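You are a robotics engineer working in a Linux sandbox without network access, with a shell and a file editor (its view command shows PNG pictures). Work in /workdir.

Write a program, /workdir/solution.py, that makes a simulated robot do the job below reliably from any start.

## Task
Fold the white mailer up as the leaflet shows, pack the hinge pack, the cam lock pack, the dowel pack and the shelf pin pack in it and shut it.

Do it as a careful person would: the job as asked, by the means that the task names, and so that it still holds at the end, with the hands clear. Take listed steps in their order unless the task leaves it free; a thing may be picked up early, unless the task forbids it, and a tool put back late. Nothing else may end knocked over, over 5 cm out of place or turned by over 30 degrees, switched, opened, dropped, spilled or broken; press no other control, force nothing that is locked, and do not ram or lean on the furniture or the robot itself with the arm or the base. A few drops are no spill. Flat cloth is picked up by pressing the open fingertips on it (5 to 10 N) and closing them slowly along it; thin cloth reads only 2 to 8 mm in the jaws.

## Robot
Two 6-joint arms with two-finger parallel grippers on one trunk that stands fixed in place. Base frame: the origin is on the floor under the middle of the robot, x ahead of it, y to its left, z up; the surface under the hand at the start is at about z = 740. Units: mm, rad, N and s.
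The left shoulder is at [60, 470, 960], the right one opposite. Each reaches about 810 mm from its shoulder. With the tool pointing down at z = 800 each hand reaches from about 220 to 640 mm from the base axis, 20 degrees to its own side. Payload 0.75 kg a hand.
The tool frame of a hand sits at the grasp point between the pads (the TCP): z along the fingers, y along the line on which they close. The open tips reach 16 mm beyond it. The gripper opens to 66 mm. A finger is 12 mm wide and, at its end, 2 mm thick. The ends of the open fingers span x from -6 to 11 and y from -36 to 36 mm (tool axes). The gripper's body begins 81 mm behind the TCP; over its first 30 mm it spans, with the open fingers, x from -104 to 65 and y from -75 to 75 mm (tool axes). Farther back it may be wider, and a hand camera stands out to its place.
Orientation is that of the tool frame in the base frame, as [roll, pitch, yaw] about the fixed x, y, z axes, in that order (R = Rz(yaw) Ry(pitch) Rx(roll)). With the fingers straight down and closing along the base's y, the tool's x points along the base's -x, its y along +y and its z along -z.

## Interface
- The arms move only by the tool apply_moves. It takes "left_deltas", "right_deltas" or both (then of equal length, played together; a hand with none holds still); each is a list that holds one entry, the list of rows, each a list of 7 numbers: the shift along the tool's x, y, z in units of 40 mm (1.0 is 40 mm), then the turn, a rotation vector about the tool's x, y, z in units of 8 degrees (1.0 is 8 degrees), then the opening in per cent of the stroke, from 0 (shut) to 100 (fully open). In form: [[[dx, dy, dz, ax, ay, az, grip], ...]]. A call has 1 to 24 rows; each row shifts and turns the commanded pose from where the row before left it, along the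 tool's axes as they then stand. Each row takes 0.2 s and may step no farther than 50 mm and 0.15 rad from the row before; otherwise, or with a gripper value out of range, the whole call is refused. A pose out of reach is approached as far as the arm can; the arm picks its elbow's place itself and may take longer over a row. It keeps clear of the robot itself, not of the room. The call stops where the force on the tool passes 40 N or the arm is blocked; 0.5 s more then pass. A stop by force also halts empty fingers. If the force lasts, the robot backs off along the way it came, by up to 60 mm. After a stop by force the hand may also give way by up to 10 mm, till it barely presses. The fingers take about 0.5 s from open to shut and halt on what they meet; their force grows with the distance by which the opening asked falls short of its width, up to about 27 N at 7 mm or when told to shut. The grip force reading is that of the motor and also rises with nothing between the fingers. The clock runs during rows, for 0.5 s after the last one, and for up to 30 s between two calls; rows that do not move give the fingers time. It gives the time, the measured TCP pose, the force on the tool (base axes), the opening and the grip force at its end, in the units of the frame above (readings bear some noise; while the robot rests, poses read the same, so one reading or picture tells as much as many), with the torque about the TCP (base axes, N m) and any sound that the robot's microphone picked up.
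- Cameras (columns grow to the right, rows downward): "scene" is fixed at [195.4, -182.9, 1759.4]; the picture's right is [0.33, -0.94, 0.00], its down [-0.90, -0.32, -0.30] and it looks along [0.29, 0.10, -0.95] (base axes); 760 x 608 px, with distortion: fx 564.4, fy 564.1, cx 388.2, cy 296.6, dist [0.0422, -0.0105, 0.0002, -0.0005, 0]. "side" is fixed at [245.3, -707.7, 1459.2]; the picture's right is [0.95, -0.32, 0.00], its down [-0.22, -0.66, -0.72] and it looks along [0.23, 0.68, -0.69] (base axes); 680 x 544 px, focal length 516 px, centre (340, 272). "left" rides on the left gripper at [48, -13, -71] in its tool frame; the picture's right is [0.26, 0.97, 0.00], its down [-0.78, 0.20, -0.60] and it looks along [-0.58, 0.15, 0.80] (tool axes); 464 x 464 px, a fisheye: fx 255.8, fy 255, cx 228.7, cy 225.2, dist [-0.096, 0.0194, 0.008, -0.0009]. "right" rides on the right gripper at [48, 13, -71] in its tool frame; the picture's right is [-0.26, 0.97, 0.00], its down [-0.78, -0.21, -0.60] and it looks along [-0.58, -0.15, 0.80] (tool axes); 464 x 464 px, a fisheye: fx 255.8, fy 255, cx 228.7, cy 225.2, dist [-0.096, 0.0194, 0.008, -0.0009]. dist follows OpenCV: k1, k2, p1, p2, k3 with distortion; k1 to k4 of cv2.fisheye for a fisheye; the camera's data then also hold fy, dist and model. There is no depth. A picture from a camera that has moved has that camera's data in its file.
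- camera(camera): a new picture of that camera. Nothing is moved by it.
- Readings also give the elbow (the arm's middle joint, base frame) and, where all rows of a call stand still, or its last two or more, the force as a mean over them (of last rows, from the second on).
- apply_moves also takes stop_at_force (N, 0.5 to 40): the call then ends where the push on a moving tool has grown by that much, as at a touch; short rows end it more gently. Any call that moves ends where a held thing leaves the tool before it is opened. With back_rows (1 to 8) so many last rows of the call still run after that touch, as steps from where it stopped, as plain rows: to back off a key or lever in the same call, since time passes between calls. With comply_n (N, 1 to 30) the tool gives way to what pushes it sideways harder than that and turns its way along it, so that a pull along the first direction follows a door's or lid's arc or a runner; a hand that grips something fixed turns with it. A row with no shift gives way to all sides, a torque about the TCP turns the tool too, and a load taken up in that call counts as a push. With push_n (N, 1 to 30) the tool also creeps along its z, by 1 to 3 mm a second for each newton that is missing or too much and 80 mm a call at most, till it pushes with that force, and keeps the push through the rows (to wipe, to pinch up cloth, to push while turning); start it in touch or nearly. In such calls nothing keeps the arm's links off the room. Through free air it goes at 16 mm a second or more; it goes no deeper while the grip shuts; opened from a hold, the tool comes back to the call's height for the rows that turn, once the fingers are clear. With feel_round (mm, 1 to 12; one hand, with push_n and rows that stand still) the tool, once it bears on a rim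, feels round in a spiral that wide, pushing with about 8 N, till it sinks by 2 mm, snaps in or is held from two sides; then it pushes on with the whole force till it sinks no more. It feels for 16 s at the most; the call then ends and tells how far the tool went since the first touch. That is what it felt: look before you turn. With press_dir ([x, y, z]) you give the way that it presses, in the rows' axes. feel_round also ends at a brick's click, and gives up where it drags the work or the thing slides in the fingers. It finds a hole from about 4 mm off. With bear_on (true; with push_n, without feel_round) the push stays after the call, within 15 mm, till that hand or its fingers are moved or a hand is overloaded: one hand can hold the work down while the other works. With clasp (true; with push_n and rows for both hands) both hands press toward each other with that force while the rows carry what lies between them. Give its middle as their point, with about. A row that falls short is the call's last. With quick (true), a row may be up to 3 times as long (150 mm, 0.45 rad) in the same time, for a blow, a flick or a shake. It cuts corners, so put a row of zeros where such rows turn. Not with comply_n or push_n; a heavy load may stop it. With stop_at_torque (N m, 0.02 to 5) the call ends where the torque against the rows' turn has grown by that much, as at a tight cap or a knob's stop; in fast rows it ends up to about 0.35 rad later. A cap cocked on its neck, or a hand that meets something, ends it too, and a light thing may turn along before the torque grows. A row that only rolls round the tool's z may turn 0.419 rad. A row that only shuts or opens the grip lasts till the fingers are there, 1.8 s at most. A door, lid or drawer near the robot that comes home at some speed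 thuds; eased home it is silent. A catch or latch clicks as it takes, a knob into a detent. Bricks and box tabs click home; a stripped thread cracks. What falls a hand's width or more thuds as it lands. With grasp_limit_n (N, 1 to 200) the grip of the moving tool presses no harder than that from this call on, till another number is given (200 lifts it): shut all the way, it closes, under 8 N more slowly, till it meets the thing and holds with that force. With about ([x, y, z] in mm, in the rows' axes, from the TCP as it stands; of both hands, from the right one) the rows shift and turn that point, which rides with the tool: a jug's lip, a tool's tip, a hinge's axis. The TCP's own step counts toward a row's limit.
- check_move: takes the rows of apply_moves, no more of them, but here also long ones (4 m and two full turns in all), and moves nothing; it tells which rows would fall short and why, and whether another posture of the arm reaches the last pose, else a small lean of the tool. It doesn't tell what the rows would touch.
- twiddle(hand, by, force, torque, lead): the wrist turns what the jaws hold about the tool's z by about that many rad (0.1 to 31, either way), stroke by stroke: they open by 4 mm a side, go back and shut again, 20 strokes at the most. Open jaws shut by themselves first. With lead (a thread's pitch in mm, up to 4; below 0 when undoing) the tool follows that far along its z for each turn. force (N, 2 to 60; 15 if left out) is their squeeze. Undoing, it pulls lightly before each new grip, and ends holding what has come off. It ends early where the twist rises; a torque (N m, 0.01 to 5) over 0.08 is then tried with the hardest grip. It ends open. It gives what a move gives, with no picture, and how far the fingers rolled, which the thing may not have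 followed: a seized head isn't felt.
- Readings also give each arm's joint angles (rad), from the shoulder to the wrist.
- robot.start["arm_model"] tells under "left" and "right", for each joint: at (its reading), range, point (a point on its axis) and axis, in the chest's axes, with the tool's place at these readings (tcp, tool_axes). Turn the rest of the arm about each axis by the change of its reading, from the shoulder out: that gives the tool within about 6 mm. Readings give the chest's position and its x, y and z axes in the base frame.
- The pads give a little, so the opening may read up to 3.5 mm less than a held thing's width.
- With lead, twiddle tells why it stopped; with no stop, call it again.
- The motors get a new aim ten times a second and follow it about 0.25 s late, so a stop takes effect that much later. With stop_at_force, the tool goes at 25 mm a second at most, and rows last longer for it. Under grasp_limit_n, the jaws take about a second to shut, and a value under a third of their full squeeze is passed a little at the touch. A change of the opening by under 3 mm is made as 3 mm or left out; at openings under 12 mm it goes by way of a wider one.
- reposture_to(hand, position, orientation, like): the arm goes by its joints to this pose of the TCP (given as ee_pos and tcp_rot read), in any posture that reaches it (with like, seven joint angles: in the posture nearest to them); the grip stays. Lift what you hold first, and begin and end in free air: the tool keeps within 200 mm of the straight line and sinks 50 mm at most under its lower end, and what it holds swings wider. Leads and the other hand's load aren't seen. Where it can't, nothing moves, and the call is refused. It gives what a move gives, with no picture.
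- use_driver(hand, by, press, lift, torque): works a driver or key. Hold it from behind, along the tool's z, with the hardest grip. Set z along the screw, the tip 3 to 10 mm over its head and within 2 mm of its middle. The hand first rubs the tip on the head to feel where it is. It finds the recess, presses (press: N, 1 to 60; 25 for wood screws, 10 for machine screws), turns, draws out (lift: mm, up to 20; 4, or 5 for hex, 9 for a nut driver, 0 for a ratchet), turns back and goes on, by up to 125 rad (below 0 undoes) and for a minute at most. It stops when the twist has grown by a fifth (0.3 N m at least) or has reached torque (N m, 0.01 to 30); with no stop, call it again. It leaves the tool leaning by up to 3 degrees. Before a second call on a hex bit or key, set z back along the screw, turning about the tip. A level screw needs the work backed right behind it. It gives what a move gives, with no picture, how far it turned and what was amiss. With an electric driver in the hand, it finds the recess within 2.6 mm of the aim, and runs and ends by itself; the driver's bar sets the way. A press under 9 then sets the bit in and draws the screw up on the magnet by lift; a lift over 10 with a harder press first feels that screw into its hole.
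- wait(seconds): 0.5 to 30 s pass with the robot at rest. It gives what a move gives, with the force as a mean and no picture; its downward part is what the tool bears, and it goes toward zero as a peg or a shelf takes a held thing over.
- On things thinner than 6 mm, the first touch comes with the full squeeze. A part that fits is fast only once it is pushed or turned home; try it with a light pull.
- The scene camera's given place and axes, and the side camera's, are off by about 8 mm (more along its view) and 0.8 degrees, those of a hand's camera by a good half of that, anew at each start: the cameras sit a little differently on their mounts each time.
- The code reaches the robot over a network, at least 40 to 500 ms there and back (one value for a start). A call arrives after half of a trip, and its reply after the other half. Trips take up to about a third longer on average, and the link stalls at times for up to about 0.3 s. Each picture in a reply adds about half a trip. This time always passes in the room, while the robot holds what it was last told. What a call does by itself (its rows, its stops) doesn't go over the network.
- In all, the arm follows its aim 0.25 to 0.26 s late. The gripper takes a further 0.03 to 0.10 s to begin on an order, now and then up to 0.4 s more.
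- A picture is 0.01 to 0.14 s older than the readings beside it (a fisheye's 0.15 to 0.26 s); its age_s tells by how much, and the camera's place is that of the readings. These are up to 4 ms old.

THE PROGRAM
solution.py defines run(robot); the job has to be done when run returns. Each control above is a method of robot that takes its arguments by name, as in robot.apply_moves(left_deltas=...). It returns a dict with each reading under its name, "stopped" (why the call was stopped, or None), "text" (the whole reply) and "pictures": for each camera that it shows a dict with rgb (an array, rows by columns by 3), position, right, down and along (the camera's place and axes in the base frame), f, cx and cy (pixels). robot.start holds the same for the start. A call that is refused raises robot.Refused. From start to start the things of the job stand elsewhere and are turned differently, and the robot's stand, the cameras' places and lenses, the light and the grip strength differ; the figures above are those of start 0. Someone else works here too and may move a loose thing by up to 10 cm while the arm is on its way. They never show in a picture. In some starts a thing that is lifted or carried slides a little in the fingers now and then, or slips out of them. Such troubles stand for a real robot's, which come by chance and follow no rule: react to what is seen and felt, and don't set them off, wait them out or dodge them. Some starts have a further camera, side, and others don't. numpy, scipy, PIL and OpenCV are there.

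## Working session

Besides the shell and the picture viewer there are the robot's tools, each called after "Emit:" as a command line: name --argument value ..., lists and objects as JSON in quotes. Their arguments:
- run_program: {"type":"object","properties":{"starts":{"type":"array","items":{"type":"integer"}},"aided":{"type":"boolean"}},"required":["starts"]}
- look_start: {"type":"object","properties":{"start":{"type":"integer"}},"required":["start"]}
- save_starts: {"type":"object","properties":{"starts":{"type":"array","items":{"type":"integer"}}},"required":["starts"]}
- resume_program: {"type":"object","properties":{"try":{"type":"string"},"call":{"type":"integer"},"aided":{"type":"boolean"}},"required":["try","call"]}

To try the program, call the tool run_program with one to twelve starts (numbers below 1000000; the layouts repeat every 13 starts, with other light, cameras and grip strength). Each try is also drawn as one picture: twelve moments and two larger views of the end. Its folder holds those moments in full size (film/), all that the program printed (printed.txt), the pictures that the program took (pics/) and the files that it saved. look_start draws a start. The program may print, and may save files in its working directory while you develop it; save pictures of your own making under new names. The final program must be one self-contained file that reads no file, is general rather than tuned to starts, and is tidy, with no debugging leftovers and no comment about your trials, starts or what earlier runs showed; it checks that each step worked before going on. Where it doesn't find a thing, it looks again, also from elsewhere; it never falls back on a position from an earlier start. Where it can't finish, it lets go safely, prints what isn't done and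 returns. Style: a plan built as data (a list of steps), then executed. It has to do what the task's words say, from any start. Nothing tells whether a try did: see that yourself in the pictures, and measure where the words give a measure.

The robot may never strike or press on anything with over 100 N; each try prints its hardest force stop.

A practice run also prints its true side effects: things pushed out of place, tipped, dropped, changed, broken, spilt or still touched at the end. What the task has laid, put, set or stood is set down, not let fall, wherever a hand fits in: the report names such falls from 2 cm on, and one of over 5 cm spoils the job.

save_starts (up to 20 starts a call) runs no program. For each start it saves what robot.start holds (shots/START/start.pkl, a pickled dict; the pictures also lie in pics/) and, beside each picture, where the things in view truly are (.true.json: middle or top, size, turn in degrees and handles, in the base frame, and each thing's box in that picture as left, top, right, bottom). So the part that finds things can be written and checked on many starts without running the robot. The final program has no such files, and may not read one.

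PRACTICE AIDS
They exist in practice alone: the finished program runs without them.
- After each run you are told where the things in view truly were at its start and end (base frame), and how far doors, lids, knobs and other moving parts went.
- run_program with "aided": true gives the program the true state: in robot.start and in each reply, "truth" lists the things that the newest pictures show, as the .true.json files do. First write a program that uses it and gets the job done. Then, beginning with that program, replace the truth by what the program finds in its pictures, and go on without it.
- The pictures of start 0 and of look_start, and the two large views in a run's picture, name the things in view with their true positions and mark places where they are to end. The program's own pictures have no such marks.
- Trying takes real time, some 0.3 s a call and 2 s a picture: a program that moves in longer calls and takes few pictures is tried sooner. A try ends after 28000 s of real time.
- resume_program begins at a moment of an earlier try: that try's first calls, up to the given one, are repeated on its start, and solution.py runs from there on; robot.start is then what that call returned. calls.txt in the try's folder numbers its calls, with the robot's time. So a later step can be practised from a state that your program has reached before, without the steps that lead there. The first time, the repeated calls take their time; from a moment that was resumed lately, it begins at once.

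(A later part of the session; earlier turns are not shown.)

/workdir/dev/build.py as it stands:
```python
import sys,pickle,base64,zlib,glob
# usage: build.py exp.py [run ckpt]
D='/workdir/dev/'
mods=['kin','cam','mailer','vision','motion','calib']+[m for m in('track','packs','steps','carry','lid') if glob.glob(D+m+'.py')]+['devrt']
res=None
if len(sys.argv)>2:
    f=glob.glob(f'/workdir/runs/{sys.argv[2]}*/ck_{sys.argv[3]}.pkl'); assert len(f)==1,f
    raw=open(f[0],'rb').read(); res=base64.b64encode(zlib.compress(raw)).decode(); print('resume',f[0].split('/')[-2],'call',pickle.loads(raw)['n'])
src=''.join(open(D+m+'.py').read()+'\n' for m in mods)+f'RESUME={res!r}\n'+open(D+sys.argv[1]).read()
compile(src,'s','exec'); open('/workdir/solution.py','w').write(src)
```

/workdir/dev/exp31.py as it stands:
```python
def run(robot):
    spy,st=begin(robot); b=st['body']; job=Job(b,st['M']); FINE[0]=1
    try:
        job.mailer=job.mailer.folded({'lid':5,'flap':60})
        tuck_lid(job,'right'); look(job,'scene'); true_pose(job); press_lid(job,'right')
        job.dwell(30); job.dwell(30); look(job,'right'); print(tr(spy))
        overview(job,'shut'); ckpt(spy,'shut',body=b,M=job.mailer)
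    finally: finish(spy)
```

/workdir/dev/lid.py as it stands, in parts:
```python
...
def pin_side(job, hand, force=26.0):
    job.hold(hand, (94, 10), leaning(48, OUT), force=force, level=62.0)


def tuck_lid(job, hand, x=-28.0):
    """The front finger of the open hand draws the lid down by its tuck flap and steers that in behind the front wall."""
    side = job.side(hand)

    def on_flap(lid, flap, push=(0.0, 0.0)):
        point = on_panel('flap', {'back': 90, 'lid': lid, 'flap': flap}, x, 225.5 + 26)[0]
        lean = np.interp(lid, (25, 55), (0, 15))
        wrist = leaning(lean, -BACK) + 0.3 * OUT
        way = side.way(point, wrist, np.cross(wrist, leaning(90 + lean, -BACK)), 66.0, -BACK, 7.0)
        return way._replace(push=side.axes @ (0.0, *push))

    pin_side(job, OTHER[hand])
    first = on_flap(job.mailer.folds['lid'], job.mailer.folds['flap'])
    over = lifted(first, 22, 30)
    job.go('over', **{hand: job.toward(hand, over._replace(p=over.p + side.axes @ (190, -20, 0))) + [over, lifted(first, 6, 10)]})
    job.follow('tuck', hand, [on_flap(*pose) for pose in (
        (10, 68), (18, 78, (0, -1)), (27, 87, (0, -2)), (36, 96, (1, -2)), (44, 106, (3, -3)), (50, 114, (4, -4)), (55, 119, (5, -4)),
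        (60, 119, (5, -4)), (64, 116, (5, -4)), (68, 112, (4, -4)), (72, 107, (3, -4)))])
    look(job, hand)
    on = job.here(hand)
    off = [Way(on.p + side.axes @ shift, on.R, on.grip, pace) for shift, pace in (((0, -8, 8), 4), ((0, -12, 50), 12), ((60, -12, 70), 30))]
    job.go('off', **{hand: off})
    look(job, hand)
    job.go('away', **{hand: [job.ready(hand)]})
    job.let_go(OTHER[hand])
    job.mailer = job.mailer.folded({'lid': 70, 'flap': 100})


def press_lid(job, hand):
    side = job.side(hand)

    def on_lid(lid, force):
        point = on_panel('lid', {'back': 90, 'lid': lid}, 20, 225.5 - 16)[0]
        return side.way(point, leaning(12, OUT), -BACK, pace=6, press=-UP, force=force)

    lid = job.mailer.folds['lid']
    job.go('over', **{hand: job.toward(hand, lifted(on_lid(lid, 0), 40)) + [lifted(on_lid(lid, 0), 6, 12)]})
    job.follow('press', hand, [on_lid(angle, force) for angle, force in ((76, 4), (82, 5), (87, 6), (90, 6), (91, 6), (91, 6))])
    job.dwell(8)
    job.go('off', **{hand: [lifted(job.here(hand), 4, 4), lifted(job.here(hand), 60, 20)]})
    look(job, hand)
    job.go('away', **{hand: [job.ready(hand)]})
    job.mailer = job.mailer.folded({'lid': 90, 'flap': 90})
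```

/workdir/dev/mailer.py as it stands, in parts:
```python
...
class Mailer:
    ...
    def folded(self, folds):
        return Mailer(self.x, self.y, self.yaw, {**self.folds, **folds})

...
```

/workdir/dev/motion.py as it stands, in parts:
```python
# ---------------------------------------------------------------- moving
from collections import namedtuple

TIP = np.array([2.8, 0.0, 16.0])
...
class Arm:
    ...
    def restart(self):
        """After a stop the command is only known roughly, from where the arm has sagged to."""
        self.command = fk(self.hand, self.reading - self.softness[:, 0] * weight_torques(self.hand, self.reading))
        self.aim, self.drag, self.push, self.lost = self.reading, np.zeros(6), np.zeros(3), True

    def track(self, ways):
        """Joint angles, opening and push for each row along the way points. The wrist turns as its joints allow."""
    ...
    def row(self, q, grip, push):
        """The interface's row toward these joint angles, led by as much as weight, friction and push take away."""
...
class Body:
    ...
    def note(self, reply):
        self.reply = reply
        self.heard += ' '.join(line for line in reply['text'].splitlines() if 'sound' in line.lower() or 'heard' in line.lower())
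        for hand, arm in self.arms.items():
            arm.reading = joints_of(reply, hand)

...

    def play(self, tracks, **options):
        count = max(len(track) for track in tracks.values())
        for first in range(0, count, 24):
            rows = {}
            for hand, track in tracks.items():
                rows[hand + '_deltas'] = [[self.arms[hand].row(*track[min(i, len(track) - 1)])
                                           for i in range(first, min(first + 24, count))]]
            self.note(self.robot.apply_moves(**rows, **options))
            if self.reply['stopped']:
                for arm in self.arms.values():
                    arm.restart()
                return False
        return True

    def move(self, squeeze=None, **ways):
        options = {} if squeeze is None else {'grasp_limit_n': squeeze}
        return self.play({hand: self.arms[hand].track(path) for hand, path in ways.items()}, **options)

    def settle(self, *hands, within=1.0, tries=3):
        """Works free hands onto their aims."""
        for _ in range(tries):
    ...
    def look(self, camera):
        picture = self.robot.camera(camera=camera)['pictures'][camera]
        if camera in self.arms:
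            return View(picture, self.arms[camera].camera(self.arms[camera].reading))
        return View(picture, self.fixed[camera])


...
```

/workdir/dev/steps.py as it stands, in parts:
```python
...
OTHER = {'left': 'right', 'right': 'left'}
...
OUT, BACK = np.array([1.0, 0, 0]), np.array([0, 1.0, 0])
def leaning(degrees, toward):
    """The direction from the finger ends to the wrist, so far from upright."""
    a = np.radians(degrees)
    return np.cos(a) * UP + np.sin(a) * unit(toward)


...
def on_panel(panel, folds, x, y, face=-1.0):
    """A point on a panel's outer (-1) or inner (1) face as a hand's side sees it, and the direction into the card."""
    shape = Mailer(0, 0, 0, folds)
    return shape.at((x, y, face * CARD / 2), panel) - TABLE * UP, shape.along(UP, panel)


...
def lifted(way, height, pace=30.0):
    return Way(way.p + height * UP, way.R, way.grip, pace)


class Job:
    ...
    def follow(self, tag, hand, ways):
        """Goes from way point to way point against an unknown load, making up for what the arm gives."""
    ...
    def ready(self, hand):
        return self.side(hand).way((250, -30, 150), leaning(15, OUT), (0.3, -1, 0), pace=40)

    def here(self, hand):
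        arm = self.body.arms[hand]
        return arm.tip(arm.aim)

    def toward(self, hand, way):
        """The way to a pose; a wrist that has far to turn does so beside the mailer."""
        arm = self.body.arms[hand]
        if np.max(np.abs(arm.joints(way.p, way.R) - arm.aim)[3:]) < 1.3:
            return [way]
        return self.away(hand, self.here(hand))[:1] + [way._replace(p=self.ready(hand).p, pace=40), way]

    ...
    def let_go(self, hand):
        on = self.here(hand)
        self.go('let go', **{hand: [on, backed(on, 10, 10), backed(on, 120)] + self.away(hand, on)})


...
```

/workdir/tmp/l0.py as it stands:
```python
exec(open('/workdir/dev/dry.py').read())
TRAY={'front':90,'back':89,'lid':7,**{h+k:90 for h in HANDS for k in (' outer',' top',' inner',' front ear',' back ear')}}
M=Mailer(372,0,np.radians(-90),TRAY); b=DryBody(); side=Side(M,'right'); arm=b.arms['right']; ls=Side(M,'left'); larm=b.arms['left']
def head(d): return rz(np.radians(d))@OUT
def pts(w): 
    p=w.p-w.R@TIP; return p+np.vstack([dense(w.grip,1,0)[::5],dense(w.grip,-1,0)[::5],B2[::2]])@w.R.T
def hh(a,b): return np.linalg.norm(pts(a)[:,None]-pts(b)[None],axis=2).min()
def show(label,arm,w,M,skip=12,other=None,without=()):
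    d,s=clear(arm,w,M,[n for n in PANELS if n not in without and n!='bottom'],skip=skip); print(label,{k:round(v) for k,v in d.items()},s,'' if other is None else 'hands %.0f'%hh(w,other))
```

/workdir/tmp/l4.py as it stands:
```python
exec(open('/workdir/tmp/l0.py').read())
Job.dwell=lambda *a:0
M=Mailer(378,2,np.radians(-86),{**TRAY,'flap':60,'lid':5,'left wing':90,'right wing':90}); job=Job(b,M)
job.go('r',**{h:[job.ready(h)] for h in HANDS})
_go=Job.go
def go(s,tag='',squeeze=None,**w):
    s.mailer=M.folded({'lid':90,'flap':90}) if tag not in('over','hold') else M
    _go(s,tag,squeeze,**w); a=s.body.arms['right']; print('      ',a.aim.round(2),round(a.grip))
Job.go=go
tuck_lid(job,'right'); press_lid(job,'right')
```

```bash
cd /workdir/dev; python3 - <<'E'
s=open('lid.py').read()
i=s.index('def tuck_lid'); j=s.index('def press_lid')
s=s[:i]+'''def tuck_lid(job, hand, x=-28.0):
    """The jaws go over the lid's front crease: one finger steers the tuck flap in while the other brings the lid down."""
    side = job.side(hand)

    def jaws(point, finger, lean, grip, push):
        wrist = leaning(lean, -BACK) + 0.3 * OUT
        way = side.way(point, wrist, np.cross(wrist, leaning(90 + lean, -BACK)), grip, finger, 7.0)
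        return way._replace(push=side.axes @ (0.0, *push))

    def on_flap(lid, flap, push=(0.0, 0.0)):
        lean = lid - np.degrees(np.arccos((29 * np.sin(np.radians(flap)) + 2) / 42))
        return jaws(on_panel('flap', {'back': 90, 'lid': lid, 'flap': flap}, x, 225.5 + 29)[0], -BACK, max(lean, 0), 42.0, push)

    def on_lid(lid, lean, grip, force):
        point, normal = on_panel('lid', {'back': 90, 'lid': lid}, x, 225.5 - 40)
        return jaws(point, BACK, lean, grip, force * normal[1:])

    pin_side(job, OTHER[hand])
    first = on_flap(job.mailer.folds['lid'], job.mailer.folds['flap'])
    over = lifted(first, 22, 30)
    job.go('over', **{hand: job.toward(hand, over._replace(p=over.p + side.axes @ (190, -20, 0))) + [over, lifted(first, 6, 10)]})
    job.follow('tuck', hand, [on_flap(*pose) for pose in (
        (10, 68), (18, 77, (0, -1)), (27, 86, (0, -2)), (36, 95, (0, -2)), (44, 104, (1, -3)), (50, 112, (1, -4)), (55, 117, (1, -5)),
        (60, 118, (1, -5)), (65, 116, (1, -5)), (69, 112, (1, -5)))] + [on_lid(70, 20, 54, 5), on_lid(71, 16, 66, 6), on_lid(76, 10, 66, 7), on_lid(82, 6, 66, 8)])
    look(job, hand)
    on = job.here(hand)
    job.go('off', **{hand: [lifted(on, 6, 4), lifted(on, 75, 12)]})
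    look(job, hand)
    job.go('away', **{hand: [job.ready(hand)]})
    job.let_go(OTHER[hand])
    job.mailer = job.mailer.folded({'lid': 78, 'flap': 97})


'''+s[j:]
s=s.replace("((76, 4), (82, 5), (87, 6), (90, 6), (91, 6), (91, 6))","((82, 4), (87, 6), (90, 6), (91, 6), (91, 6))")
open('lid.py','w').write(s)
s=open('motion.py').read()
i=s.index('    def play('); j=s.index('    def move(')
s=s[:i]+'''    def play(self, tracks, **options):
        """Runs the rows. Card that slides out of the jaws stops a call; both hands then take up their work again."""
        tracks, done = dict(tracks), 0
        while done < max(len(track) for track in tracks.values()):
            chunk = range(done, min(done + 24, max(len(track) for track in tracks.values())))
            self.note(self.robot.apply_moves(**options, **{
                hand + '_deltas': [[self.arms[hand].row(*track[min(i, len(track) - 1)]) for i in chunk]] for hand, track in tracks.items()}))
            done, stop = chunk.stop, self.reply['stopped']
            if stop:
                done = chunk.start + int(re.search(r'row (\\d+)', self.reply['text']).group(1)) - 1
                for hand, arm in self.arms.items():
                    rest = tracks.get(hand, [(arm.aim, arm.grip, arm.push)])
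                    tracks[hand] = [rest[min(done, len(rest) - 1)]] * 2 + rest[done:]
                    arm.restart()
                if 'held thing' not in stop:
                    return False
                done = 0
        return True

'''+s[j:]
s=s.replace("from collections import namedtuple","from collections import namedtuple\nimport re")
open('motion.py','w').write(s)
E
python3 ../tmp/l4.py | grep -v '^      ' | cut -c1-110 | head -22; python3 build.py exp31.py 060 wings; grep -h "stopped" ../runs/*/printed.txt | cut -c1-200 | sed 's/\[[0-9]*\]//' | sort | uniq -c | sort -rn | head -20
```

```text
r            l+r rows   7 room 0.87(j4) step 0.11 table 212 plat 112 hands 390 body - fingers -
hold         l rows  16 room 0.62(j4) step 0.15 table  71 plat 109 hands 317 body - fingers 1 left top
over         r rows  23 room 0.24(j1) step 0.40 table 215 plat 128 hands  82 body - fingers 3 flap
tuck         r rows   5 room 0.31(j1) step 0.05 table 231 plat 161 hands  81 body - fingers -
tuck         r rows   4 room 0.39(j1) step 0.04 table 219 plat 149 hands  81 body - fingers -
tuck         r rows   4 room 0.44(j1) step 0.03 table 203 plat 133 hands  77 body - fingers -
tuck         r rows   3 room 0.48(j1) step 0.03 table 186 plat 116 hands  62 body - fingers -
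tuck         r rows   3 room 0.48(j1) step 0.02 table 170 plat 107 hands  49 body - fingers -
tuck         r rows   4 room 0.49(j1) step 0.02 table 158 plat  98 hands  42 body - fingers -
tuck         r rows   4 room 0.51(j1) step 0.02 table 149 plat  90 hands  36 body - fingers -
tuck         r rows   5 room 0.53(j1) step 0.02 table 139 plat  80 hands  32 body - fingers -
tuck         r rows   6 room 0.55(j1) step 0.02 table 128 plat  68 hands  31 body - fingers -
tuck         r rows   8 room 0.57(j1) step 0.02 table 119 plat  54 hands  35 body - fingers 6 lid
tuck         r rows   3 room 0.58(j1) step 0.02 table 118 plat  53 hands  43 body - fingers 5 flap
tuck         r rows   5 room 0.58(j1) step 0.02 table 119 plat  53 hands  41 body - fingers 10 front
tuck         r rows   6 room 0.55(j1) step 0.03 table 121 plat  54 hands  31 body - fingers -
tuck         r rows   4 room 0.53(j1) step 0.02 table 120 plat  60 hands  24 body - fingers 8 lid
off          r rows   8 room 0.53(j1) step 0.03 table 123 plat  65 hands  25 body - fingers 11 lid
away         r rows  10 room 0.69(j1) step 0.11 table 197 plat 109 hands  90 body - fingers -
let go       l rows  16 room 0.62(j4) step 0.15 table  71 plat  83 hands 319 body - fingers 1 left top
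over         r rows  11 room 0.58(j1) step 0.12 table 156 plat 101 hands 163 body 0 flap fingers 8 flap
press        r rows   3 room 0.57(j1) step 0.01 table 144 plat 100 hands 171 body - fingers -
resume 060_start0 call 371
      3 dict_keys(['stopped', 'text', 'time', 'left_ee_pos', 'left_tcp_rot', 'left_ft_force', 'left_torque', 'left_opening', 'left_grip_force', 'left_joint angles', 'left_elbow', 'right_ee_pos', 'right_tcp_ro
      1 left hand would fall short: row 5, 6, 7, 8 (row 5: joint 2 at its end (1 is at the shoulder); short by 6.0 mm and 0.0 rad; no clear posture reaches the last pose from here) dict_keys(['stopped', 'text
      1 cam 0.9412248134613037 dict_keys(['stopped', 'text', 'taken', 'truth', 'pictures'])
      1 <run_path>.Unfinished: a move was stopped: stopped in row 2 (left hand): the force on the tool passed its limit at 40 N (the readings are from after the stop); the commanded pose is now the measured o
      1     raise Unfinished('a move was stopped: %s' % self.reply['stopped'])
      1     ['stops so far: 2, the hardest at 41 N', 'stopped in row 2 (right hand): the force on the tool passed its limit at 41 N (the readings are from after the stop); the commanded pose is now the me
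      1     ['stops so far: 1, the hardest at 40 N', 'stopped in row 2 (left hand): the force on the tool passed its limit at 40 N (the readings are from after the stop); the commanded pose is now the mea
      1     ['stops so far: 1, the hardest at 40 N', 'stopped in row 1 (left hand): the force on the tool passed its limit at 40 N (the readings are from after the stop); the commanded pose is now the mea
      1     ['stopped in row 9 (right hand): the held thing left the tool; the commanded pose is now the measured one']
      1     ['stopped in row 6 (right hand): the held thing left the tool; the commanded pose is now the measured one']
      1     ['stopped in row 5 (right hand): the held thing left the tool; the commanded pose is now the measured one']
      1     ['stopped in row 5 (right hand): the force on the tool passed its limit at 40 N (the readings are from after the stop); the commanded pose is now the measured one']
      1     ['stopped in row 23 (left hand): the force on the tool passed its limit at 40 N (the readings are from after the stop); the commanded pose is now the measured one']
      1     ['stopped in row 2 (left hand): the force on the tool passed its limit at 42 N (the readings are from after the stop); the commanded pose is now the measured one']
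      1     ['stopped in row 19 (left hand): the held thing left the tool; the commanded pose is now the measured one']
      1     ['stopped in row 10 (left hand): the held thing left the tool; the commanded pose is now the measured one']
      1     ['stopped in row 1 (left hand): the held thing left the tool; the commanded pose is now the measured one']
```

Emit:
resume_program --try "060_start0" --call 371 --aided true

```text
start 0: the program ran to its end; ended at 1468 s after 39 calls; force stops 0; side effects: none; picture: runs/062_start0/film.png
truly, at the start (base frame, mm): white mailer middle [339.0, -84.0, 741.0], turned -121.0 degrees; hinge pack middle [683.0, 164.0, 751.0], turned 13.0 degrees; white mailer inside top [342.0, -86.0, 743.0], turned -121.0 degrees; cam lock pack middle [479.0, 331.0, 749.0], turned 121.0 degrees; dowel pack middle [385.0, -405.0, 749.0], turned -13.0 degrees; shelf pin pack middle [567.0, -364.0, 748.0], turned 8.0 degrees; white mailer left front ear middle [329.0, 62.0, 741.0], turned to -0.0 degrees (shut 90.0, open 0.0); white mailer left outer wall middle [406.0, 25.0, 741.0], turned to -0.0 degrees (shut 90.0, open 0.0); white mailer left wall top middle [423.0, 53.0, 741.0], turned to 0.0 degrees (shut 90.0, open 0.0); white mailer left inner wall middle [440.0, 81.0, 741.0], turned to 0.0 degrees (shut 90.0, open 0.0); white mailer front wall middle [266.0, -39.0, 741.0], turned to 0.0 degrees (shut 90.0, open 0.0); white mailer right back ear middle [348.0, -231.0, 741.0], turned to 0.0 degrees (shut 90.0, open 0.0); white mailer left back ear middle [474.0, -26.0, 741.0], turned to 0.0 degrees (shut 90.0, open 0.0); white mailer right outer wall middle [272.0, -193.0, 741.0], turned to -0.0 degrees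 (shut 90.0, open 0.0); white mailer right lid wing middle [428.0, -266.0, 741.0], turned to 0.0 degrees (shut 90.0, open 0.0); white mailer back wall middle [412.0, -129.0, 741.0], turned to -0.0 degrees (shut 90.0, open 0.0)
truly, at the end (base frame, mm): white mailer middle [379.0, 2.0, 741.0], turned -86.0 degrees; hinge pack middle [381.0, 30.0, 754.0], turned 4.0 degrees; white mailer inside top [383.0, 2.0, 743.0], turned -86.0 degrees; cam lock pack middle [381.0, 31.0, 774.0], turned -176.0 degrees; dowel pack middle [384.0, -27.0, 752.0], turned -176.0 degrees; shelf pin pack middle [381.0, -27.0, 769.0], turned 4.0 degrees; white mailer right wall top middle [386.0, -93.0, 801.0], turned to 89.7 degrees (shut 90.0, open 0.0); white mailer left wall top middle [372.0, 97.0, 801.0], turned to 89.9 degrees (shut 90.0, open 0.0); white mailer right outer wall middle [386.0, -96.0, 771.0], turned to 89.5 degrees (shut 90.0, open 0.0); white mailer left outer wall middle [371.0, 100.0, 771.0], turned to 89.5 degrees (shut 90.0, open 0.0); white mailer right inner wall middle [385.0, -89.0, 772.0], turned to 89.6 degrees (shut 90.0, open 0.0); white mailer left inner wall middle [372.0, 93.0, 772.0], turned to 89.4 degrees (shut 90.0, open 0.0); white mailer right lid wing middle [385.0, -83.0, 777.0], turned to 95.5 degrees (shut 90.0, open 0.0); white mailer left lid wing middle [373.0, 85.0, 777.0], turned to 99.3 degrees (shut 90.0, open 0.0); white mailer right back ear middle [416.0, -90.0, 769.0], turned to 89.5 degrees (shut 90.0, open 0.0); white mailer lid middle [379.0, 2.0, 799.0], turned to 90.9 degrees (shut 90.0, open 0.0)
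truly, parts that move: white mailer left front ear turns from 90 (shut) to 0 (open) degrees: -0 at the start, -0 to 89.5 on the way, 89.5 at the end; white mailer left outer wall turns from 90 (shut) to 0 (open) degrees: -0 at the start, -0 to 89.5 on the way, 89.5 at the end; white mailer left wall top turns from 90 (shut) to 0 (open) degrees: 0 at the start, 0 to 90 on the way, 89.9 at the end; white mailer left inner wall turns from 90 (shut) to 0 (open) degrees: 0 at the start, 0 to 89.4 on the way, 89.4 at the end; white mailer front wall turns from 90 (shut) to 0 (open) degrees: 0 at the start, 0 to 91.1 on the way, 89.2 at the end; white mailer right back ear turns from 90 (shut) to 0 (open) degrees: 0 at the start, 0 to 89.5 on the way, 89.5 at the end; white mailer left back ear turns from 90 (shut) to 0 (open) degrees: 0 at the start, 0 to 89.5 on the way, 89.5 at the end; white mailer right outer wall turns from 90 (shut) to 0 (open) degrees: -0 at the start, -0 to 89.5 on the way, 89.5 at the end
72.7 rlw=95.5 tf=101.9
387 tuck | r [-26.1 -46.9  65.6] e[ 1.9 -1.3 -2.2] F[ 6.6 -3.4  3.6] o66  M[378.0, 3.0, 741.0] -86.0 t0 bw=91.3 fw=89.3 lbe=89.5 liw=89.4 llw=99.3 low=89.5 lwt=89.9 lid=82.6 rlw=95.5 tf=96.2
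389 off | r [-26.5 -46.4 140. ] e[ 1.5 -0.9 -2.8] F[-0.4 -0.3 -2.7] o66  M[378.0, 3.0, 741.0] -86.0 t0 bw=91.3 fw=89.3 liw=89.4 llw=99.3 low=89.5 lwt=89.9 lid=82.7 rlw=95.5 rwt=89.7 tf=96.1
391 away | r [250.4 -29.2 150.7] e[0.4 0.8 0.7] F[-1.1  5.1 -0.2] o0  M[378.0, 3.0, 741.0] -86.0 t0 bw=91.2 fw=89.3 liw=89.4 llw=99.3 low=89.5 lwt=90.0 lid=82.7 rlw=95.5 rwt=89.7 tf=96.1
392 let go | l [-248.9  -28.2  153.2] e[1.1 1.8 3.2] F[-0.3  1.8 -3.4] o0  M[379.0, 2.0, 741.0] -86.0 t0 liw=89.4 llw=99.3 low=89.5 lwt=89.9 lid=82.7 rbe=89.5 riw=89.6 rlw=95.5 row=89.5 rwt=89.7
394 over | r [ 18.9 -36.2  89.2] e[-1.1 -1.   1.7] F[-0.3  0.3  1.1] o0  M[379.0, 2.0, 741.0] -86.0 t0 bw=91.2 fw=89.3 llw=99.3 lid=82.7 rbe=89.5 riw=89.6 rlw=95.5 row=89.5 rwt=89.7 tf=96.1
395 press | r [ 22.6 -38.5  71.2] e[ 2.6 -2.  -3.8] F[-0.7  2.1  3.6] o0  M[379.0, 2.0, 741.0] -86.0 t0 bw=91.2 fw=89.3 llw=99.3 lid=83.2 rbe=89.5 riw=89.6 rlw=95.5 row=89.5 rwt=89.7 tf=95.7
396 press | r [ 23.7 -39.9  61.7] e[ 3.7 -2.5 -5.2] F[ 2.  -1.1  2.7] o0  M[379.0, 2.0, 742.0] -86.0 t0 bw=91.2 fw=89.2 llw=99.3 lid=88.5 rbe=89.5 riw=89.6 rlw=95.5 row=89.5 rwt=89.7 tf=91.1
397 press | r [ 23.6 -40.1  58.6] e[ 3.6 -2.5 -3.3] F[ 3.5 -3.   2.7] o0  M[379.0, 2.0, 741.0] -86.0 t0 bw=91.1 fw=89.2 llw=99.3 lid=90.6 rbe=89.5 riw=89.6 rlw=95.5 row=89.5 rwt=89.7 tf=89.0
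398 press | r [ 21.6 -38.1  58. ] e[ 1.6 -0.5 -2.3] F[ 5.7 -3.5  3.4] o0  M[379.0, 2.0, 741.0] -86.0 t0 bw=91.1 fw=89.2 llw=99.3 lid=90.8 rbe=89.5 riw=89.6 rlw=95.5 row=89.5 rwt=89.7 tf=88.8
399 press | r [ 20.4 -38.   58.1] e[ 0.4 -0.4 -2.2] F[ 4.  -2.9  0. ] o0  M[379.0, 2.0, 741.0] -86.0 t0 bw=91.1 fw=89.2 llw=99.3 lid=90.9 rbe=89.5 riw=89.6 rlw=95.5 row=89.5 rwt=89.7 tf=88.7
401 off | r [ 20.7 -39.4 119.1] e[ 0.7 -1.8 -1.1] F[ 0.4  0.6 -3.3] o0  M[379.0, 2.0, 741.0] -86.0 t0 bw=91.1 fw=89.2 lwt=89.9 lid=90.9 rbe=89.5 riw=89.6 rlw=95.5 row=89.5 rwt=89.7 tf=88.7
403 away | r [251.4 -30.1 151.5] e[ 1.4 -0.1  1.5] F[-3.2  5.2 -0.2] o0  M[379.0, 2.0, 741.0] -86.0 t0 lfe=89.5 liw=89.4 llw=99.3 low=89.5 lwt=89.9 rbe=89.5 riw=89.6 rlw=95.5 row=89.5 rwt=89.7
M[379.0, 2.0, 741.0] -86.0 t0 liw=89.4 llw=99.3 low=89.5 lwt=89.9 lid=90.9 rbe=89.5 riw=89.6 rlw=95.5 row=89.5 rwt=89.7
shut M[379.0, 2.0, 741.0] -86.0 t0 lwt=89.9 rwt=89.7
CKPT shut 410
```

```bash
cd /workdir; head -19 runs/062_start0/printed.txt | sed -E 's/(lbe|lfe|rbe|rfe|liw|riw|low|row|lwt|rwt)=[0-9.]+ ?//g' | cut -c1-200
```

```text
372 hold | l [-96.    9.1  61.1] e[-2.  -0.9 -2.4] F[ 1.9  2.5 29.8] o0  M[378.0, 3.0, 742.0] -86.0 t1 bw=89.2 fw=91.1 llw=99.4 lid=4.4 rlw=95.6 tf=60.3
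373 over | r [-28.  43. 187.] e[-0.   0.7 -2.4] F[-8.2  7.5  1.4] o42  M[378.0, 3.0, 742.0] -86.0 t0 bw=89.3 fw=90.8 llw=99.4 lid=4.8 rlw=95.6 tf=60.7
374 tuck | r [-27.2  32.4 177. ] e[0.8 2.  0.9] F[-8.6  7.8  2.2] o42  M[378.0, 3.0, 742.0] -86.0 t0 bw=89.5 fw=90.8 llw=99.4 lid=9.5 rlw=95.6 tf=69.4
375 tuck | r [-27.2  15.  162.3] e[ 0.8  0.5 -1.4] F[-7.2  6.7  2.8] o42  M[378.0, 3.0, 741.0] -86.0 t0 bw=90.7 fw=90.8 llw=99.4 lid=16.4 rlw=95.6 tf=82.0
376 tuck | r [-27.5   0.5 145.9] e[ 0.5  0.2 -2.3] F[-5.1  5.5  2.5] o42  M[378.0, 3.0, 741.0] -86.0 t0 bw=91.3 fw=90.7 llw=99.4 lid=25.5 rlw=95.6 tf=92.6
377 tuck | r [-29.6 -13.3 128.5] e[-1.6 -3.3 -2.7] F[-6.4  5.7  2.7] o43  M[378.0, 3.0, 741.0] -86.0 t0 bw=91.3 fw=90.7 llw=99.4 lid=34.5 rlw=95.6 tf=96.2
378 tuck | r [-29.3 -14.9 117.3] e[-1.3  0.6  1.8] F[-4.2  1.3  5.1] o43  M[378.0, 3.0, 741.0] -86.0 t0 bw=91.3 fw=90.7 llw=99.4 lid=40.3 rlw=95.6 tf=103.8
379 tuck | r [-29.5 -18.2 105.1] e[-1.5 -1.1  0. ] F[-6.5  1.9  5.5] o43  M[378.0, 3.0, 741.0] -86.0 t0 bw=91.3 fw=90.7 llw=99.4 lid=48.7 rlw=95.6 tf=109.9
380 tuck | r [-29.  -22.3  96.4] e[-1.  -4.1 -0.8] F[-3.7 -0.8  6.1] o43  M[378.0, 3.0, 741.0] -86.0 t0 bw=91.2 fw=90.7 llw=99.4 lid=55.5 rlw=95.6 tf=109.7
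381 tuck | r [-29.1 -25.3  87.9] e[-1.1 -4.7 -2.4] F[-6.5 -0.9  3.4] o43  M[378.0, 3.0, 741.0] -86.0 t0 bw=90.6 fw=90.7 llw=99.3 lid=62.8 rlw=95.6 tf=109.5
382 tuck | r [-29.1 -27.   80.1] e[-1.1 -2.9 -3.7] F[-6.5 -0.3  3.2] o43  M[378.0, 3.0, 741.0] -86.0 t0 bw=90.2 fw=90.7 llw=99.3 lid=69.1 rlw=95.6 tf=110.3
383 tuck | r [-27.  -29.3  73.6] e[ 1.  -1.5 -5. ] F[-8.9 -0.6  0.8] o43  M[378.0, 3.0, 741.0] -86.0 t0 bw=90.2 fw=90.7 llw=99.3 lid=72.9 rlw=95.6 tf=109.9
384 tuck | r [-21.9 -30.   73.5] e[ 6.1  4.3 -2.6] F[-0.1  2.2  0.4] o55  M[378.0, 3.0, 741.0] -86.0 t0 bw=90.9 fw=89.4 llw=99.3 lid=69.8 rlw=95.6 tf=102.6
385 tuck | r [-24.1 -38.1  74.2] e[ 3.9  2.9 -1. ] F[1.7 1.8 0.4] o66  M[378.0, 3.0, 741.0] -86.0 t0 bw=91.2 fw=89.3 llw=99.3 lid=70.0 rlw=95.5 tf=102.8
386 tuck | r [-26.5 -44.5  75.6] e[ 1.5 -0.8  2.9] F[ 5.8 -1.8  3. ] o66  M[378.0, 3.0, 741.0] -86.0 t0 bw=91.3 fw=89.3 llw=99.3 lid=72.7 rlw=95.5 tf=101.9
387 tuck | r [-26.1 -46.9  65.6] e[ 1.9 -1.3 -2.2] F[ 6.6 -3.4  3.6] o66  M[378.0, 3.0, 741.0] -86.0 t0 bw=91.3 fw=89.3 llw=99.3 lid=82.6 rlw=95.5 tf=96.2
389 off | r [-26.5 -46.4 140. ] e[ 1.5 -0.9 -2.8] F[-0.4 -0.3 -2.7] o66  M[378.0, 3.0, 741.0] -86.0 t0 bw=91.3 fw=89.3 llw=99.3 lid=82.7 rlw=95.5 tf=96.1
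391 away | r [250.4 -29.2 150.7] e[0.4 0.8 0.7] F[-1.1  5.1 -0.2] o0  M[378.0, 3.0, 741.0] -86.0 t0 bw=91.2 fw=89.3 llw=99.3 lid=82.7 rlw=95.5 tf=96.1
392 let go | l [-248.9  -28.2  153.2] e[1.1 1.8 3.2] F[-0.3  1.8 -3.4] o0  M[379.0, 2.0, 741.0] -86.0 t0 llw=99.3 lid=82.7 rlw=95.5 
```

```bash
cd /workdir/dev; sed -i 's/(44, 104, (1, -3)), (50, 112, (1, -4)), (55, 117, (1, -5)),/(44, 104, (2, -3)), (50, 112, (3, -3)), (55, 117, (3, -3)),/; s/(60, 118, (1, -5)), (65, 116, (1, -5)), (69, 112, (1, -5)))\]/(60, 118, (3, -3)), (65, 116, (3, -3)), (69, 112, (2, -3)))]/; s/((82, 4), (87, 6), (90, 6), (91, 6), (91, 6))/((82, 2), (87, 3), (90, 4), (90.5, 4))/' lid.py; cat base.py cam.py vision.py calib.py; sed -n 1,30p kin.py; grep -n "^def " kin.py; cat view.py
```

```text
import sys,pickle,glob,json,os
sys.path.insert(0,'/workdir/dev')
for f in ('kin','cam','view','mailer','vision','motion','calib'):
    if os.path.exists(f'/workdir/dev/{f}.py'): exec(open(f'/workdir/dev/{f}.py').read())
np.set_printoptions(suppress=True,precision=2,linewidth=170)
import cv2


class View:
    """A picture with the pose and lens of its camera."""

    def __init__(self, picture, pose=None):
        self.rgb = picture['rgb']
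        self.focal = np.array([picture['f'], picture.get('fy', picture['f'])], float)
        self.centre = np.array([picture['cx'], picture['cy']], float)
        self.fisheye = picture.get('model') == 'fisheye'
        self.dist = np.array(picture.get('dist', np.zeros(5)), float)
        if pose is None:
            u, _, vt = np.linalg.svd(np.column_stack([picture['right'], picture['down'], picture['along']]))
            pose = np.array(picture['position'], float), u @ vt
        self.p, self.R = pose

    def project(self, points, pose=None):
        p, R = pose or (self.p, self.R)
        c = (np.asarray(points, float) - p) @ R
        k = self.dist
        if self.fisheye:
            r = np.maximum(np.hypot(c[..., 0], c[..., 1]), 1e-9)
            t = np.minimum(np.arctan2(r, c[..., 2]), 1.6)
            t2 = t * t
            xy = c[..., :2] * (t * (1 + t2 * (k[0] + t2 * (k[1] + t2 * (k[2] + t2 * k[3])))) / r)[..., None]
        else:
            x, y = c[..., 0] / c[..., 2], c[..., 1] / c[..., 2]
            r2 = x * x + y * y
            g = 1 + r2 * (k[0] + r2 * (k[1] + r2 * k[4]))
            xy = np.stack([x * g + 2 * k[2] * x * y + k[3] * (r2 + 2 * x * x),
                           y * g + k[2] * (r2 + 2 * y * y) + 2 * k[3] * x * y], -1)
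        return xy * self.focal + self.centre

    def rays(self, pixels):
        xy = ((np.asarray(pixels, float) - self.centre) / self.focal).reshape(-1, 1, 2)
        if self.fisheye:
            xy = cv2.fisheye.undistortPoints(xy, np.eye(3), self.dist)
        else:
            xy = cv2.undistortPoints(xy, np.eye(3), self.dist)
        d = np.column_stack([xy.reshape(-1, 2), np.ones(len(xy))]) @ self.R.T
        return d / np.linalg.norm(d, axis=1, keepdims=True)

    def on_plane(self, pixels, z):
        d = self.rays(pixels)
        return self.p + d * ((z - self.p[2]) / d[:, 2:])

    def sample(self, points, image=None):
        uv = self.project(points).astype(np.float32)
        return cv2.remap(self.rgb if image is None else image, uv[..., 0], uv[..., 1], cv2.INTER_LINEAR)
# ---------------------------------------------------------------- seeing
from scipy.optimize import least_squares

FINGER_EDGES = np.array([(7.8, 0.5, 16.4), (-2.1, 0.05, 15.6), (19, 25.5, -39), (-26.5, 6.9, -52.5)])
POSE_SCALE = np.array([1, 1, 1, 0.005, 0.005, 0.005])


def pixels_at(image, uv):
    flat = uv.reshape(-1, uv.shape[-2], 2).astype(np.float32)
    return cv2.remap(image, flat[..., 0], flat[..., 1], cv2.INTER_LINEAR).reshape(uv.shape[:-1] + image.shape[2:])


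def nudged(pose, x):
    return pose[0] + x[:3], rexp(x[3:6]) @ pose[1]


def card_images(view):
    """How white each pixel is (1 for lit card), and where no part of the robot is in the way."""
    smooth = cv2.GaussianBlur(view.rgb.astype(np.float32), (0, 0), 0.7)
    white = 0.6 * smooth[..., 2] + 0.4 * smooth[..., 1]
    level = np.percentile(white, 97)
    dark = cv2.morphologyEx((smooth.max(2) < 0.36 * level).astype(np.uint8), cv2.MORPH_OPEN, np.ones((7, 7), np.uint8))
    return white / level, 1 - cv2.dilate(dark, np.ones((7, 7), np.uint8)).astype(np.float32)


def find_edges(view, pose, image, clear, points, tangents, inside, reach, contrast=0.05):
    """Searches across each model edge for the steepest fall in the image, seen from inside."""
    uv = view.project(points, pose)
    t = view.project(points + 0.5 * tangents, pose) - uv
    t /= np.linalg.norm(t, axis=1, keepdims=True) + 1e-9
    n = np.column_stack([t[:, 1], -t[:, 0]])
    n *= np.where(np.sum(n * (uv - view.project(inside, pose)), 1) < 0, -1, 1)[:, None]
    s = np.arange(-reach - 1, reach + 1.01, 0.5)
    line = uv[:, None] + n[:, None] * s[None, :, None]
    profile = sum(pixels_at(image, line + k * t[:, None]) for k in (-1, 0, 1)) / 3
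    free = pixels_at(clear, line) > 0.99
    fall = (profile[:, :-2] - profile[:, 2:]) * (free[:, :-2] & free[:, 2:])
    k = np.clip(np.argmax(fall * (1 - 0.3 * (s[1:-1] / (reach + 1)) ** 2), 1), 1, fall.shape[1] - 2)
    a, b, c = (fall[np.arange(len(k)), k + j] for j in (-1, 0, 1))
    offset = s[k + 1] + 0.25 * np.clip((a - c) / np.minimum(a - 2 * b + c, -1e-6), -2, 2)
    found = (b > contrast) & (a > 0) & (c > 0) & (b >= a) & (b >= c) & free[:, len(s) // 2]
    return uv + n * offset[:, None], n, found


def fit_camera(view, pose, image, clear, points, tangents, inside, reaches, leash=None):
    """Moves a camera's pose till known edges lie on the picture's. Gives pose, information, inliers."""
    first = pose
    for reach in reaches:
        target, n, found = find_edges(view, pose, image, clear, points, tangents, inside, reach)
        if found.sum() < 15:
            return pose, np.zeros((6, 6)), 0

        def misfit(x):
            p, R = nudged(pose, x)
            gaps = np.sum((view.project(points[found], (p, R)) - target[found]) * n[found], 1)
            return np.r_[gaps, 0 * x if leash is None else np.r_[p - first[0], rlog(R @ first[1].T)] * leash]

        fit = least_squares(misfit, np.zeros(6), loss='cauchy', f_scale=reach / 4, x_scale=POSE_SCALE)
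        pose = nudged(pose, fit.x)
    return pose, fit.jac[:-6].T @ fit.jac[:-6], int(np.sum(np.abs(fit.fun[:-6]) < 0.7))


def camera_from_blank(view, mailer, search):
    """The true pose of a camera, from its picture of the flat blank. search: degrees to try."""
    white, clear = card_images(view)
    points, normals = outline_samples()
    points, normals = mailer.at(points), mailer.along(normals)
    pose = view.p, view.R
    for step, count in ((2.0, int(search / 2)), (0.7, 2 if search else 0)):
        angles = np.radians(step * np.arange(-count, count + 1))
        pairs = np.stack([points - 3 * step * normals, points + 3 * step * normals])[:, ::2]
        pivot = pose[0] + pose[1] @ [0, -15, 80]
        turns = Rot.from_rotvec(np.stack(np.meshgrid(angles, angles, angles), -1).reshape(-1, 3)).as_matrix()
        poses = [(pivot + turn @ (pose[0] - pivot), turn @ pose[1]) for turn in turns]

        def contrast(candidate):
            uv = view.project(pairs, candidate)
            inner, outer = pixels_at(white, uv)
            return np.sum(np.clip(inner - outer, -0.2, 0.2) * pixels_at(clear, uv).min(0))

        pose = max(poses, key=contrast)
    return fit_camera(view, pose, white, clear, points, np.cross([0, 0, 1.0], normals), points - normals, (10, 7, 4, 3, 2))


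def camera_from_fingers(view, mount, opening):
    """The true pose of a hand camera in its tool frame, from the outline of the open fingers."""
    near, far, back, root = FINGER_EDGES
    points, tangents, inside = [], [], []
    for s in (1, -1):
        flip, shift = np.array([1, s, 1]), np.array([0, opening / 2, 0])
        for a, b, parts in ((near, far, (0.25, 0.5, 0.75)), (near, back, np.linspace(0.06, 0.7, 10)),
                            (far, root, np.linspace(0.06, 0.8, 10))):
            for u in parts:
                points.append((a + u * (b - a) + shift) * flip)
                tangents.append(unit(b - a) * flip)
                inside.append((FINGER_EDGES.mean(0) + shift) * flip)
    grey = cv2.GaussianBlur(view.rgb.astype(np.float32).mean(2), (0, 0), 0.7)
    darkness = -np.minimum(grey / np.percentile(grey, 90), 0.62)
    pose = mount
    for image, reaches in ((darkness, (28, 20, 12, 6)), (-grey / np.percentile(grey, 90), (3, 2))):
        pose, information, count = fit_camera(view, pose, image, np.ones_like(grey), np.array(points), np.array(tangents),
                                              np.array(inside), reaches, 0.15 / np.array([4, 4, 4, 0.006, 0.006, 0.006]))
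    return pose, information, count


def top_view(view, z, x_range, y_range, mm):
    """The picture laid out on a level plane: rows along x, columns along y."""
    x, y = np.meshgrid(np.arange(*x_range, mm), np.arange(*y_range, mm), indexing='ij')
    return np.stack([x, y, np.full(x.shape, z)], -1)


def find_blank(view):
    """Searches a fixed camera's picture for the flat blank. Gives the mailer and the share of its outline seen."""
    white, clear = card_images(view)
    mm = 4.0
    grid = top_view(view, TABLE + CARD, (-200, 1100), (-800, 800), mm)
    white, clear = view.sample(grid, white), view.sample(grid, clear) > 0.99
    points, normals = outline_samples(8.0)
    best = (-np.inf, None)
    xs, ys = np.meshgrid(np.arange(200, 600, mm), np.arange(-300, 300, mm), indexing='ij')
    i0, j0 = np.rint((np.array([200, -300]) - grid[0, 0, :2]) / mm).astype(int)
    for yaw in np.radians(np.arange(-180, 180, 3.0)):
        inner, outer = (np.rint((points + d * normals) @ rz(yaw).T / mm).astype(int) for d in (-7, 7))
        score = np.zeros(xs.shape, np.float32)
        for a, b in zip(inner, outer):
            wa, wb = (np.s_[i0 + c[0]:i0 + c[0] + xs.shape[0], j0 + c[1]:j0 + c[1] + xs.shape[1]] for c in (a, b))
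            score += np.clip(white[wa] - white[wb], -0.15, 0.15) * (clear[wa] & clear[wb])
        k = np.unravel_index(np.argmax(score), score.shape)
        if score[k] > best[0]:
            best = score[k], Mailer(xs[k], ys[k], yaw)
    return best[1], best[0] / (0.15 * len(points))

# ---------------------------------------------------------------- calibrating on the flat blank

ARM_SPREAD = np.r_[0.02, 0.02, 0.02, 0.07, 0.07, 0.07, 6, 6, 3, 0.005, 0.005, 0.002, 4, 4, 4.5, 0.006, 0.006, 0.006]
CAMERA_SPREAD = np.r_[8, 8, 12, 0.012, 0.012, 0.012]


def whitener(information, floor):
    spread = 0.3 ** 2 * np.linalg.inv(information + np.diag(1e-6 / POSE_SCALE ** 2)) + np.diag(np.square(floor))
    return np.linalg.inv(np.linalg.cholesky(spread))


def pose_gap(a, b):
    return np.r_[a[0] - b[0], rlog(a[1] @ b[1].T)]


class Calibration:
    """Joins pictures of the blank and of the fingers into the errors of the arms and the cameras."""

    def __init__(self, body, mailer):
        self.body, self.mailer = body, mailer
        self.sightings, self.mounts, self.given = [], [], {}

    def add_blank(self, camera, view, search):
        pose, information, count = camera_from_blank(view, self.mailer, search)
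        if count < 90:
            return False
        if camera in self.body.arms:
            q, floor = self.body.arms[camera].reading, [0.3] * 3 + [0.0012] * 3
        else:
            q, floor = None, [0.1] * 3 + [0.0001] * 3
            self.given.setdefault(camera, (view.p, view.R))
        self.sightings.append((camera, q, self.mailer.frame(), pose, whitener(information, floor)))
        return True

    def add_fingers(self, hand, view):
        pose, information, count = camera_from_fingers(view, self.body.arms[hand].mount(), self.body.reply[hand + '_opening'])
        if count >= 30:
            self.mounts.append((hand, pose, whitener(information, [0.5] * 3 + [0.004] * 3)))

    def solve(self):
        arms, cameras = self.body.arms, list(self.given)

        def unpack(x):
            errors = {hand: x[3 + 18 * i:21 + 18 * i] * ARM_SPREAD for i, hand in enumerate(HANDS)}
            fixed = {c: nudged(self.given[c], x[39 + 6 * i:45 + 6 * i] * CAMERA_SPREAD) for i, c in enumerate(cameras)}
            return Mailer(x[0], x[1], x[2] / 100), errors, fixed

        def misfit(x):
            mailer, errors, fixed = unpack(x)
            p, R = mailer.frame()
            parts = [x[3:]]
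            for camera, q, (p0, R0), seen, weight in self.sightings:
                c, C = fixed[camera] if q is None else arms[camera].camera(q, errors[camera])
                parts.append(weight @ pose_gap((p0 + R0 @ R.T @ (c - p), R0 @ R.T @ C), seen))
            for hand, seen, weight in self.mounts:
                parts.append(weight @ pose_gap(arms[hand].mount(errors[hand]), seen))
            return np.concatenate(parts)

        x = np.r_[self.mailer.x, self.mailer.y, self.mailer.yaw * 100, np.zeros(36 + 6 * len(cameras))]
        x = least_squares(misfit, x).x
        fit = least_squares(misfit, x, loss='soft_l1', f_scale=2.0)
        self.mailer, errors, fixed = unpack(fit.x)
        self.body.fixed.update(fixed)
        for hand in HANDS:
            arms[hand].errors = errors[hand]
        return np.abs(fit.fun[len(x) - 3:]).reshape(-1, 6).max(1)


def parked(hand):
    return Way(np.array([290.0, -480 * SIDE[hand], 985.0]), DOWN, 66.0, 40.0)


def survey_ways(arm, mailer):
    """Poses with very different wrist angles from which the hand camera sees the blank."""
    s, ways = SIDE[arm.hand], []
    middle = mailer.at((0, 50, 0))
    for heading, lean, tilt, distance in ((0.9, 0.35, 0.0, 250), (0.0, 0.15, 0.35, 200), (-0.3, 0.0, 0.2, 130), (0.8, 0.1, -0.4, 170),
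                                          (1.9, 0.15, 0.25, 160), (1.7, 0.55, -0.1, 130), (1.1, -0.2, 0.0, 120)):
        R = rz(s * heading) @ ry(-lean) @ rx(s * tilt) @ DOWN
        p = middle - R @ [-0.42, 0, 0.9] * distance
        p[0], p[2] = max(p[0], 260), max(p[2], 850)
        while arm.room(p, R) < 0.1 and np.linalg.norm(p - middle) < 400:
            p = p + 10 * unit(shoulder(arm.hand) + [200, 0, 0] - p)
        if arm.room(p, R) >= 0.1:
            ways.append(Way(p, R, 66.0, 40.0))
    return ways


def calibrate(body):
    for hand, arm in body.arms.items():
        body.reposture(hand, arm.joints(*parked(hand)[:2]))
    scene = body.look('scene')
    mailer, share = find_blank(scene)
    calibration = Calibration(body, mailer)
    if share < 0.4 or not calibration.add_blank('scene', scene, 0):
        raise Unfinished('the flat mailer was not found')
    calibration.solve()
    if 'side' in body.fixed:
        calibration.add_blank('side', body.look('side'), 0)
    for hand, arm in body.arms.items():
        for i, way in enumerate(survey_ways(arm, calibration.mailer)):
            body.move(**{hand: [way] * 3})
            arm.learn_softness()
            view = body.look(hand)
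            if i < 2:
                calibration.add_fingers(hand, view)
            calibration.add_blank(hand, view, 12 if i == 0 else 6)
            gaps = calibration.solve()
        body.move(**{hand: [parked(hand)]})
    print('calibration', gaps.round(1))
    return calibration.mailer

import numpy as np
from scipy.spatial.transform import Rotation as Rot

HANDS = ('left', 'right')
SIDE = {'left': -1.0, 'right': 1.0}
UPPER_ARM = np.array([59.6, 0.0, 300.0])
FOREARM, HAND = 300.0, 199.8
Q_LOW = np.array([-3.054, -1.815, 0.035, -3.054, -1.832, -3.054])
Q_HIGH = np.array([3.054, 1.221, 3.106, 3.054, 2.199, 3.054])


def rz(a):
    c, s = np.cos(a), np.sin(a)
    return np.array([[c, -s, 0], [s, c, 0], [0, 0, 1.0]])


def ry(a):
    c, s = np.cos(a), np.sin(a)
    return np.array([[c, 0, s], [0, 1.0, 0], [-s, 0, c]])


def rx(a):
    c, s = np.cos(a), np.sin(a)
    return np.array([[1.0, 0, 0], [0, c, -s], [0, s, c]])


def rexp(v):
    return Rot.from_rotvec(np.asarray(v, float)).as_matrix()


12:def rz(a):
17:def ry(a):
22:def rx(a):
27:def rexp(v):
31:def rlog(R):
35:def unit(v):
40:def shoulder(hand):
44:def chain(hand, q):
61:def fk(hand, q):
65:def jacobian(hand, q):
70:def weight_torques(hand, q):
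80:def ik(hand, p, R):
95:def joints_of(reply, hand):
99:def pose_of(reply, hand):
import cv2, numpy as np, pickle, sys
def sheet(ims,cols,path,w=None,labels=None):
    out=[]
    for i,im in enumerate(ims):
        im=np.ascontiguousarray(im[...,::-1])
        if w: im=cv2.resize(im,(w,int(im.shape[0]*w/im.shape[1])),interpolation=cv2.INTER_AREA if w<im.shape[1] else cv2.INTER_CUBIC)
        cv2.putText(im,str(labels[i] if labels else i),(5,18),0,0.55,(0,255,255),2); out.append(im)
    H=max(o.shape[0] for o in out); W=max(o.shape[1] for o in out)
    out=[cv2.copyMakeBorder(o,0,H-o.shape[0],0,W-o.shape[1],0) for o in out]
    while len(out)%cols: out.append(np.zeros_like(out[0]))
    cv2.imwrite(path,np.vstack([np.hstack(out[i:i+cols]) for i in range(0,len(out),cols)]))
```

```bash
cd /workdir/dev; for i in 14 20 21 22 27 28 29; do echo "## $i"; cat exp$i.py | sed 1,2d; done; grep -l "slide_blank\|shift_mailer" exp*.py; grep -h "slide_blank" exp*.py
```

```text
## 14
    try:
        raise_front(job)
        overview(job,'front'); ckpt(spy,'front',body=b,M=job.mailer)
        raise_back(job)
        overview(job,'back'); ckpt(spy,'back',body=b,M=job.mailer)
    finally: finish(spy)
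## 20
    try:
        job.go('rdy',**{h:[job.ready(h)] for h in HANDS}); true_pose(job)
        set_back(job); overview(job,'setback'); ckpt(spy,'setback',body=b,M=job.mailer)
    finally: finish(spy)
## 21
    try:
        job.go('rdy',**{h:[job.ready(h)] for h in HANDS}); true_pose(job)
        set_front(job); overview(job,'setfront'); ckpt(spy,'setfront',body=b,M=job.mailer)
    finally: finish(spy)
## 22
    try:
        raise_back(job); true_pose(job); ckpt(spy,'back',body=b,M=job.mailer)
        shift_mailer(job,'left',(370,0,np.radians(-90))); overview(job,'sq'); ckpt(spy,'sq',body=b,M=job.mailer)
        turn_ears(job,'left'); true_pose(job); turn_ears(job,'right')
        overview(job,'ears'); ckpt(spy,'ears',body=b,M=job.mailer)
    finally: finish(spy)
## 27
    try:
        side=job.side(hand)
        def astride(z,grip,force=0,lean=0,pace=5,width=None): return side.way((100.5-(width or max(grip,10))/2, -8, z), leaning(lean,OUT) - 0.2 * BACK, BACK, grip, pace=pace)._replace(push=-force*UP)
        job.go('over',left=job.toward(hand,astride(100,30,pace=30,width=10))+[astride(36,30,pace=10,width=10)])
        look(job,hand)
        job.go('in',7,left=[astride(36,0)]*6)
        for z in (32,26,20,14): job.go('down',left=[astride(z,0,10)])
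        job.go('open',200,left=[astride(16,22)]*4)
    finally: finish(spy)
## 28
def run(robot):
    spy,st=begin(robot); b=st['body']; job=Job(b,st['M'])
    try:
        search_packs(job,list(PACKS)); print({k:np.array(v) for k,v in job.packs.items()},packs_truth())
        for n in PACKS: set_aside(job,n); print(n,np.array(job.packs[n]),packs_truth())
        for n,below in (('hinge pack',None),('dowel pack',None),('cam lock pack','hinge pack'),('shelf pin pack','dowel pack')):
            h=stow_pack(job,n,below); look(job,h); print(n,packs_truth()); job.go('away',**{h:job.away(h,job.here(h))})
        overview(job,'packed'); ckpt(spy,'packed',body=b,M=job.mailer)
    finally: finish(spy)
## 29
    try:
        hold_front(job,'right'); bend_wing(job,'left'); job.go('away',left=[job.ready('left')]); off_front(job,'right'); look(job,'scene'); true_pose(job); ckpt(spy,'lwing',body=b,M=job.mailer)
        hold_front(job,'left'); bend_flap(job,'right'); look(job,'right'); bend_wing(job,'right'); job.go('away',right=[job.ready('right')]); duck_out(job,'left')
        overview(job,'wings'); ckpt(spy,'wings',body=b,M=job.mailer)
    finally: finish(spy)
exp13.py
exp22.py
exp9.py
        slide_blank(job,Mailer(350,0,np.radians(-108))); overview(job,'slid'); ckpt(spy,'slid',body=b,M=job.mailer)
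        slide_blank(job,Mailer(338,0,-np.pi/2))
```

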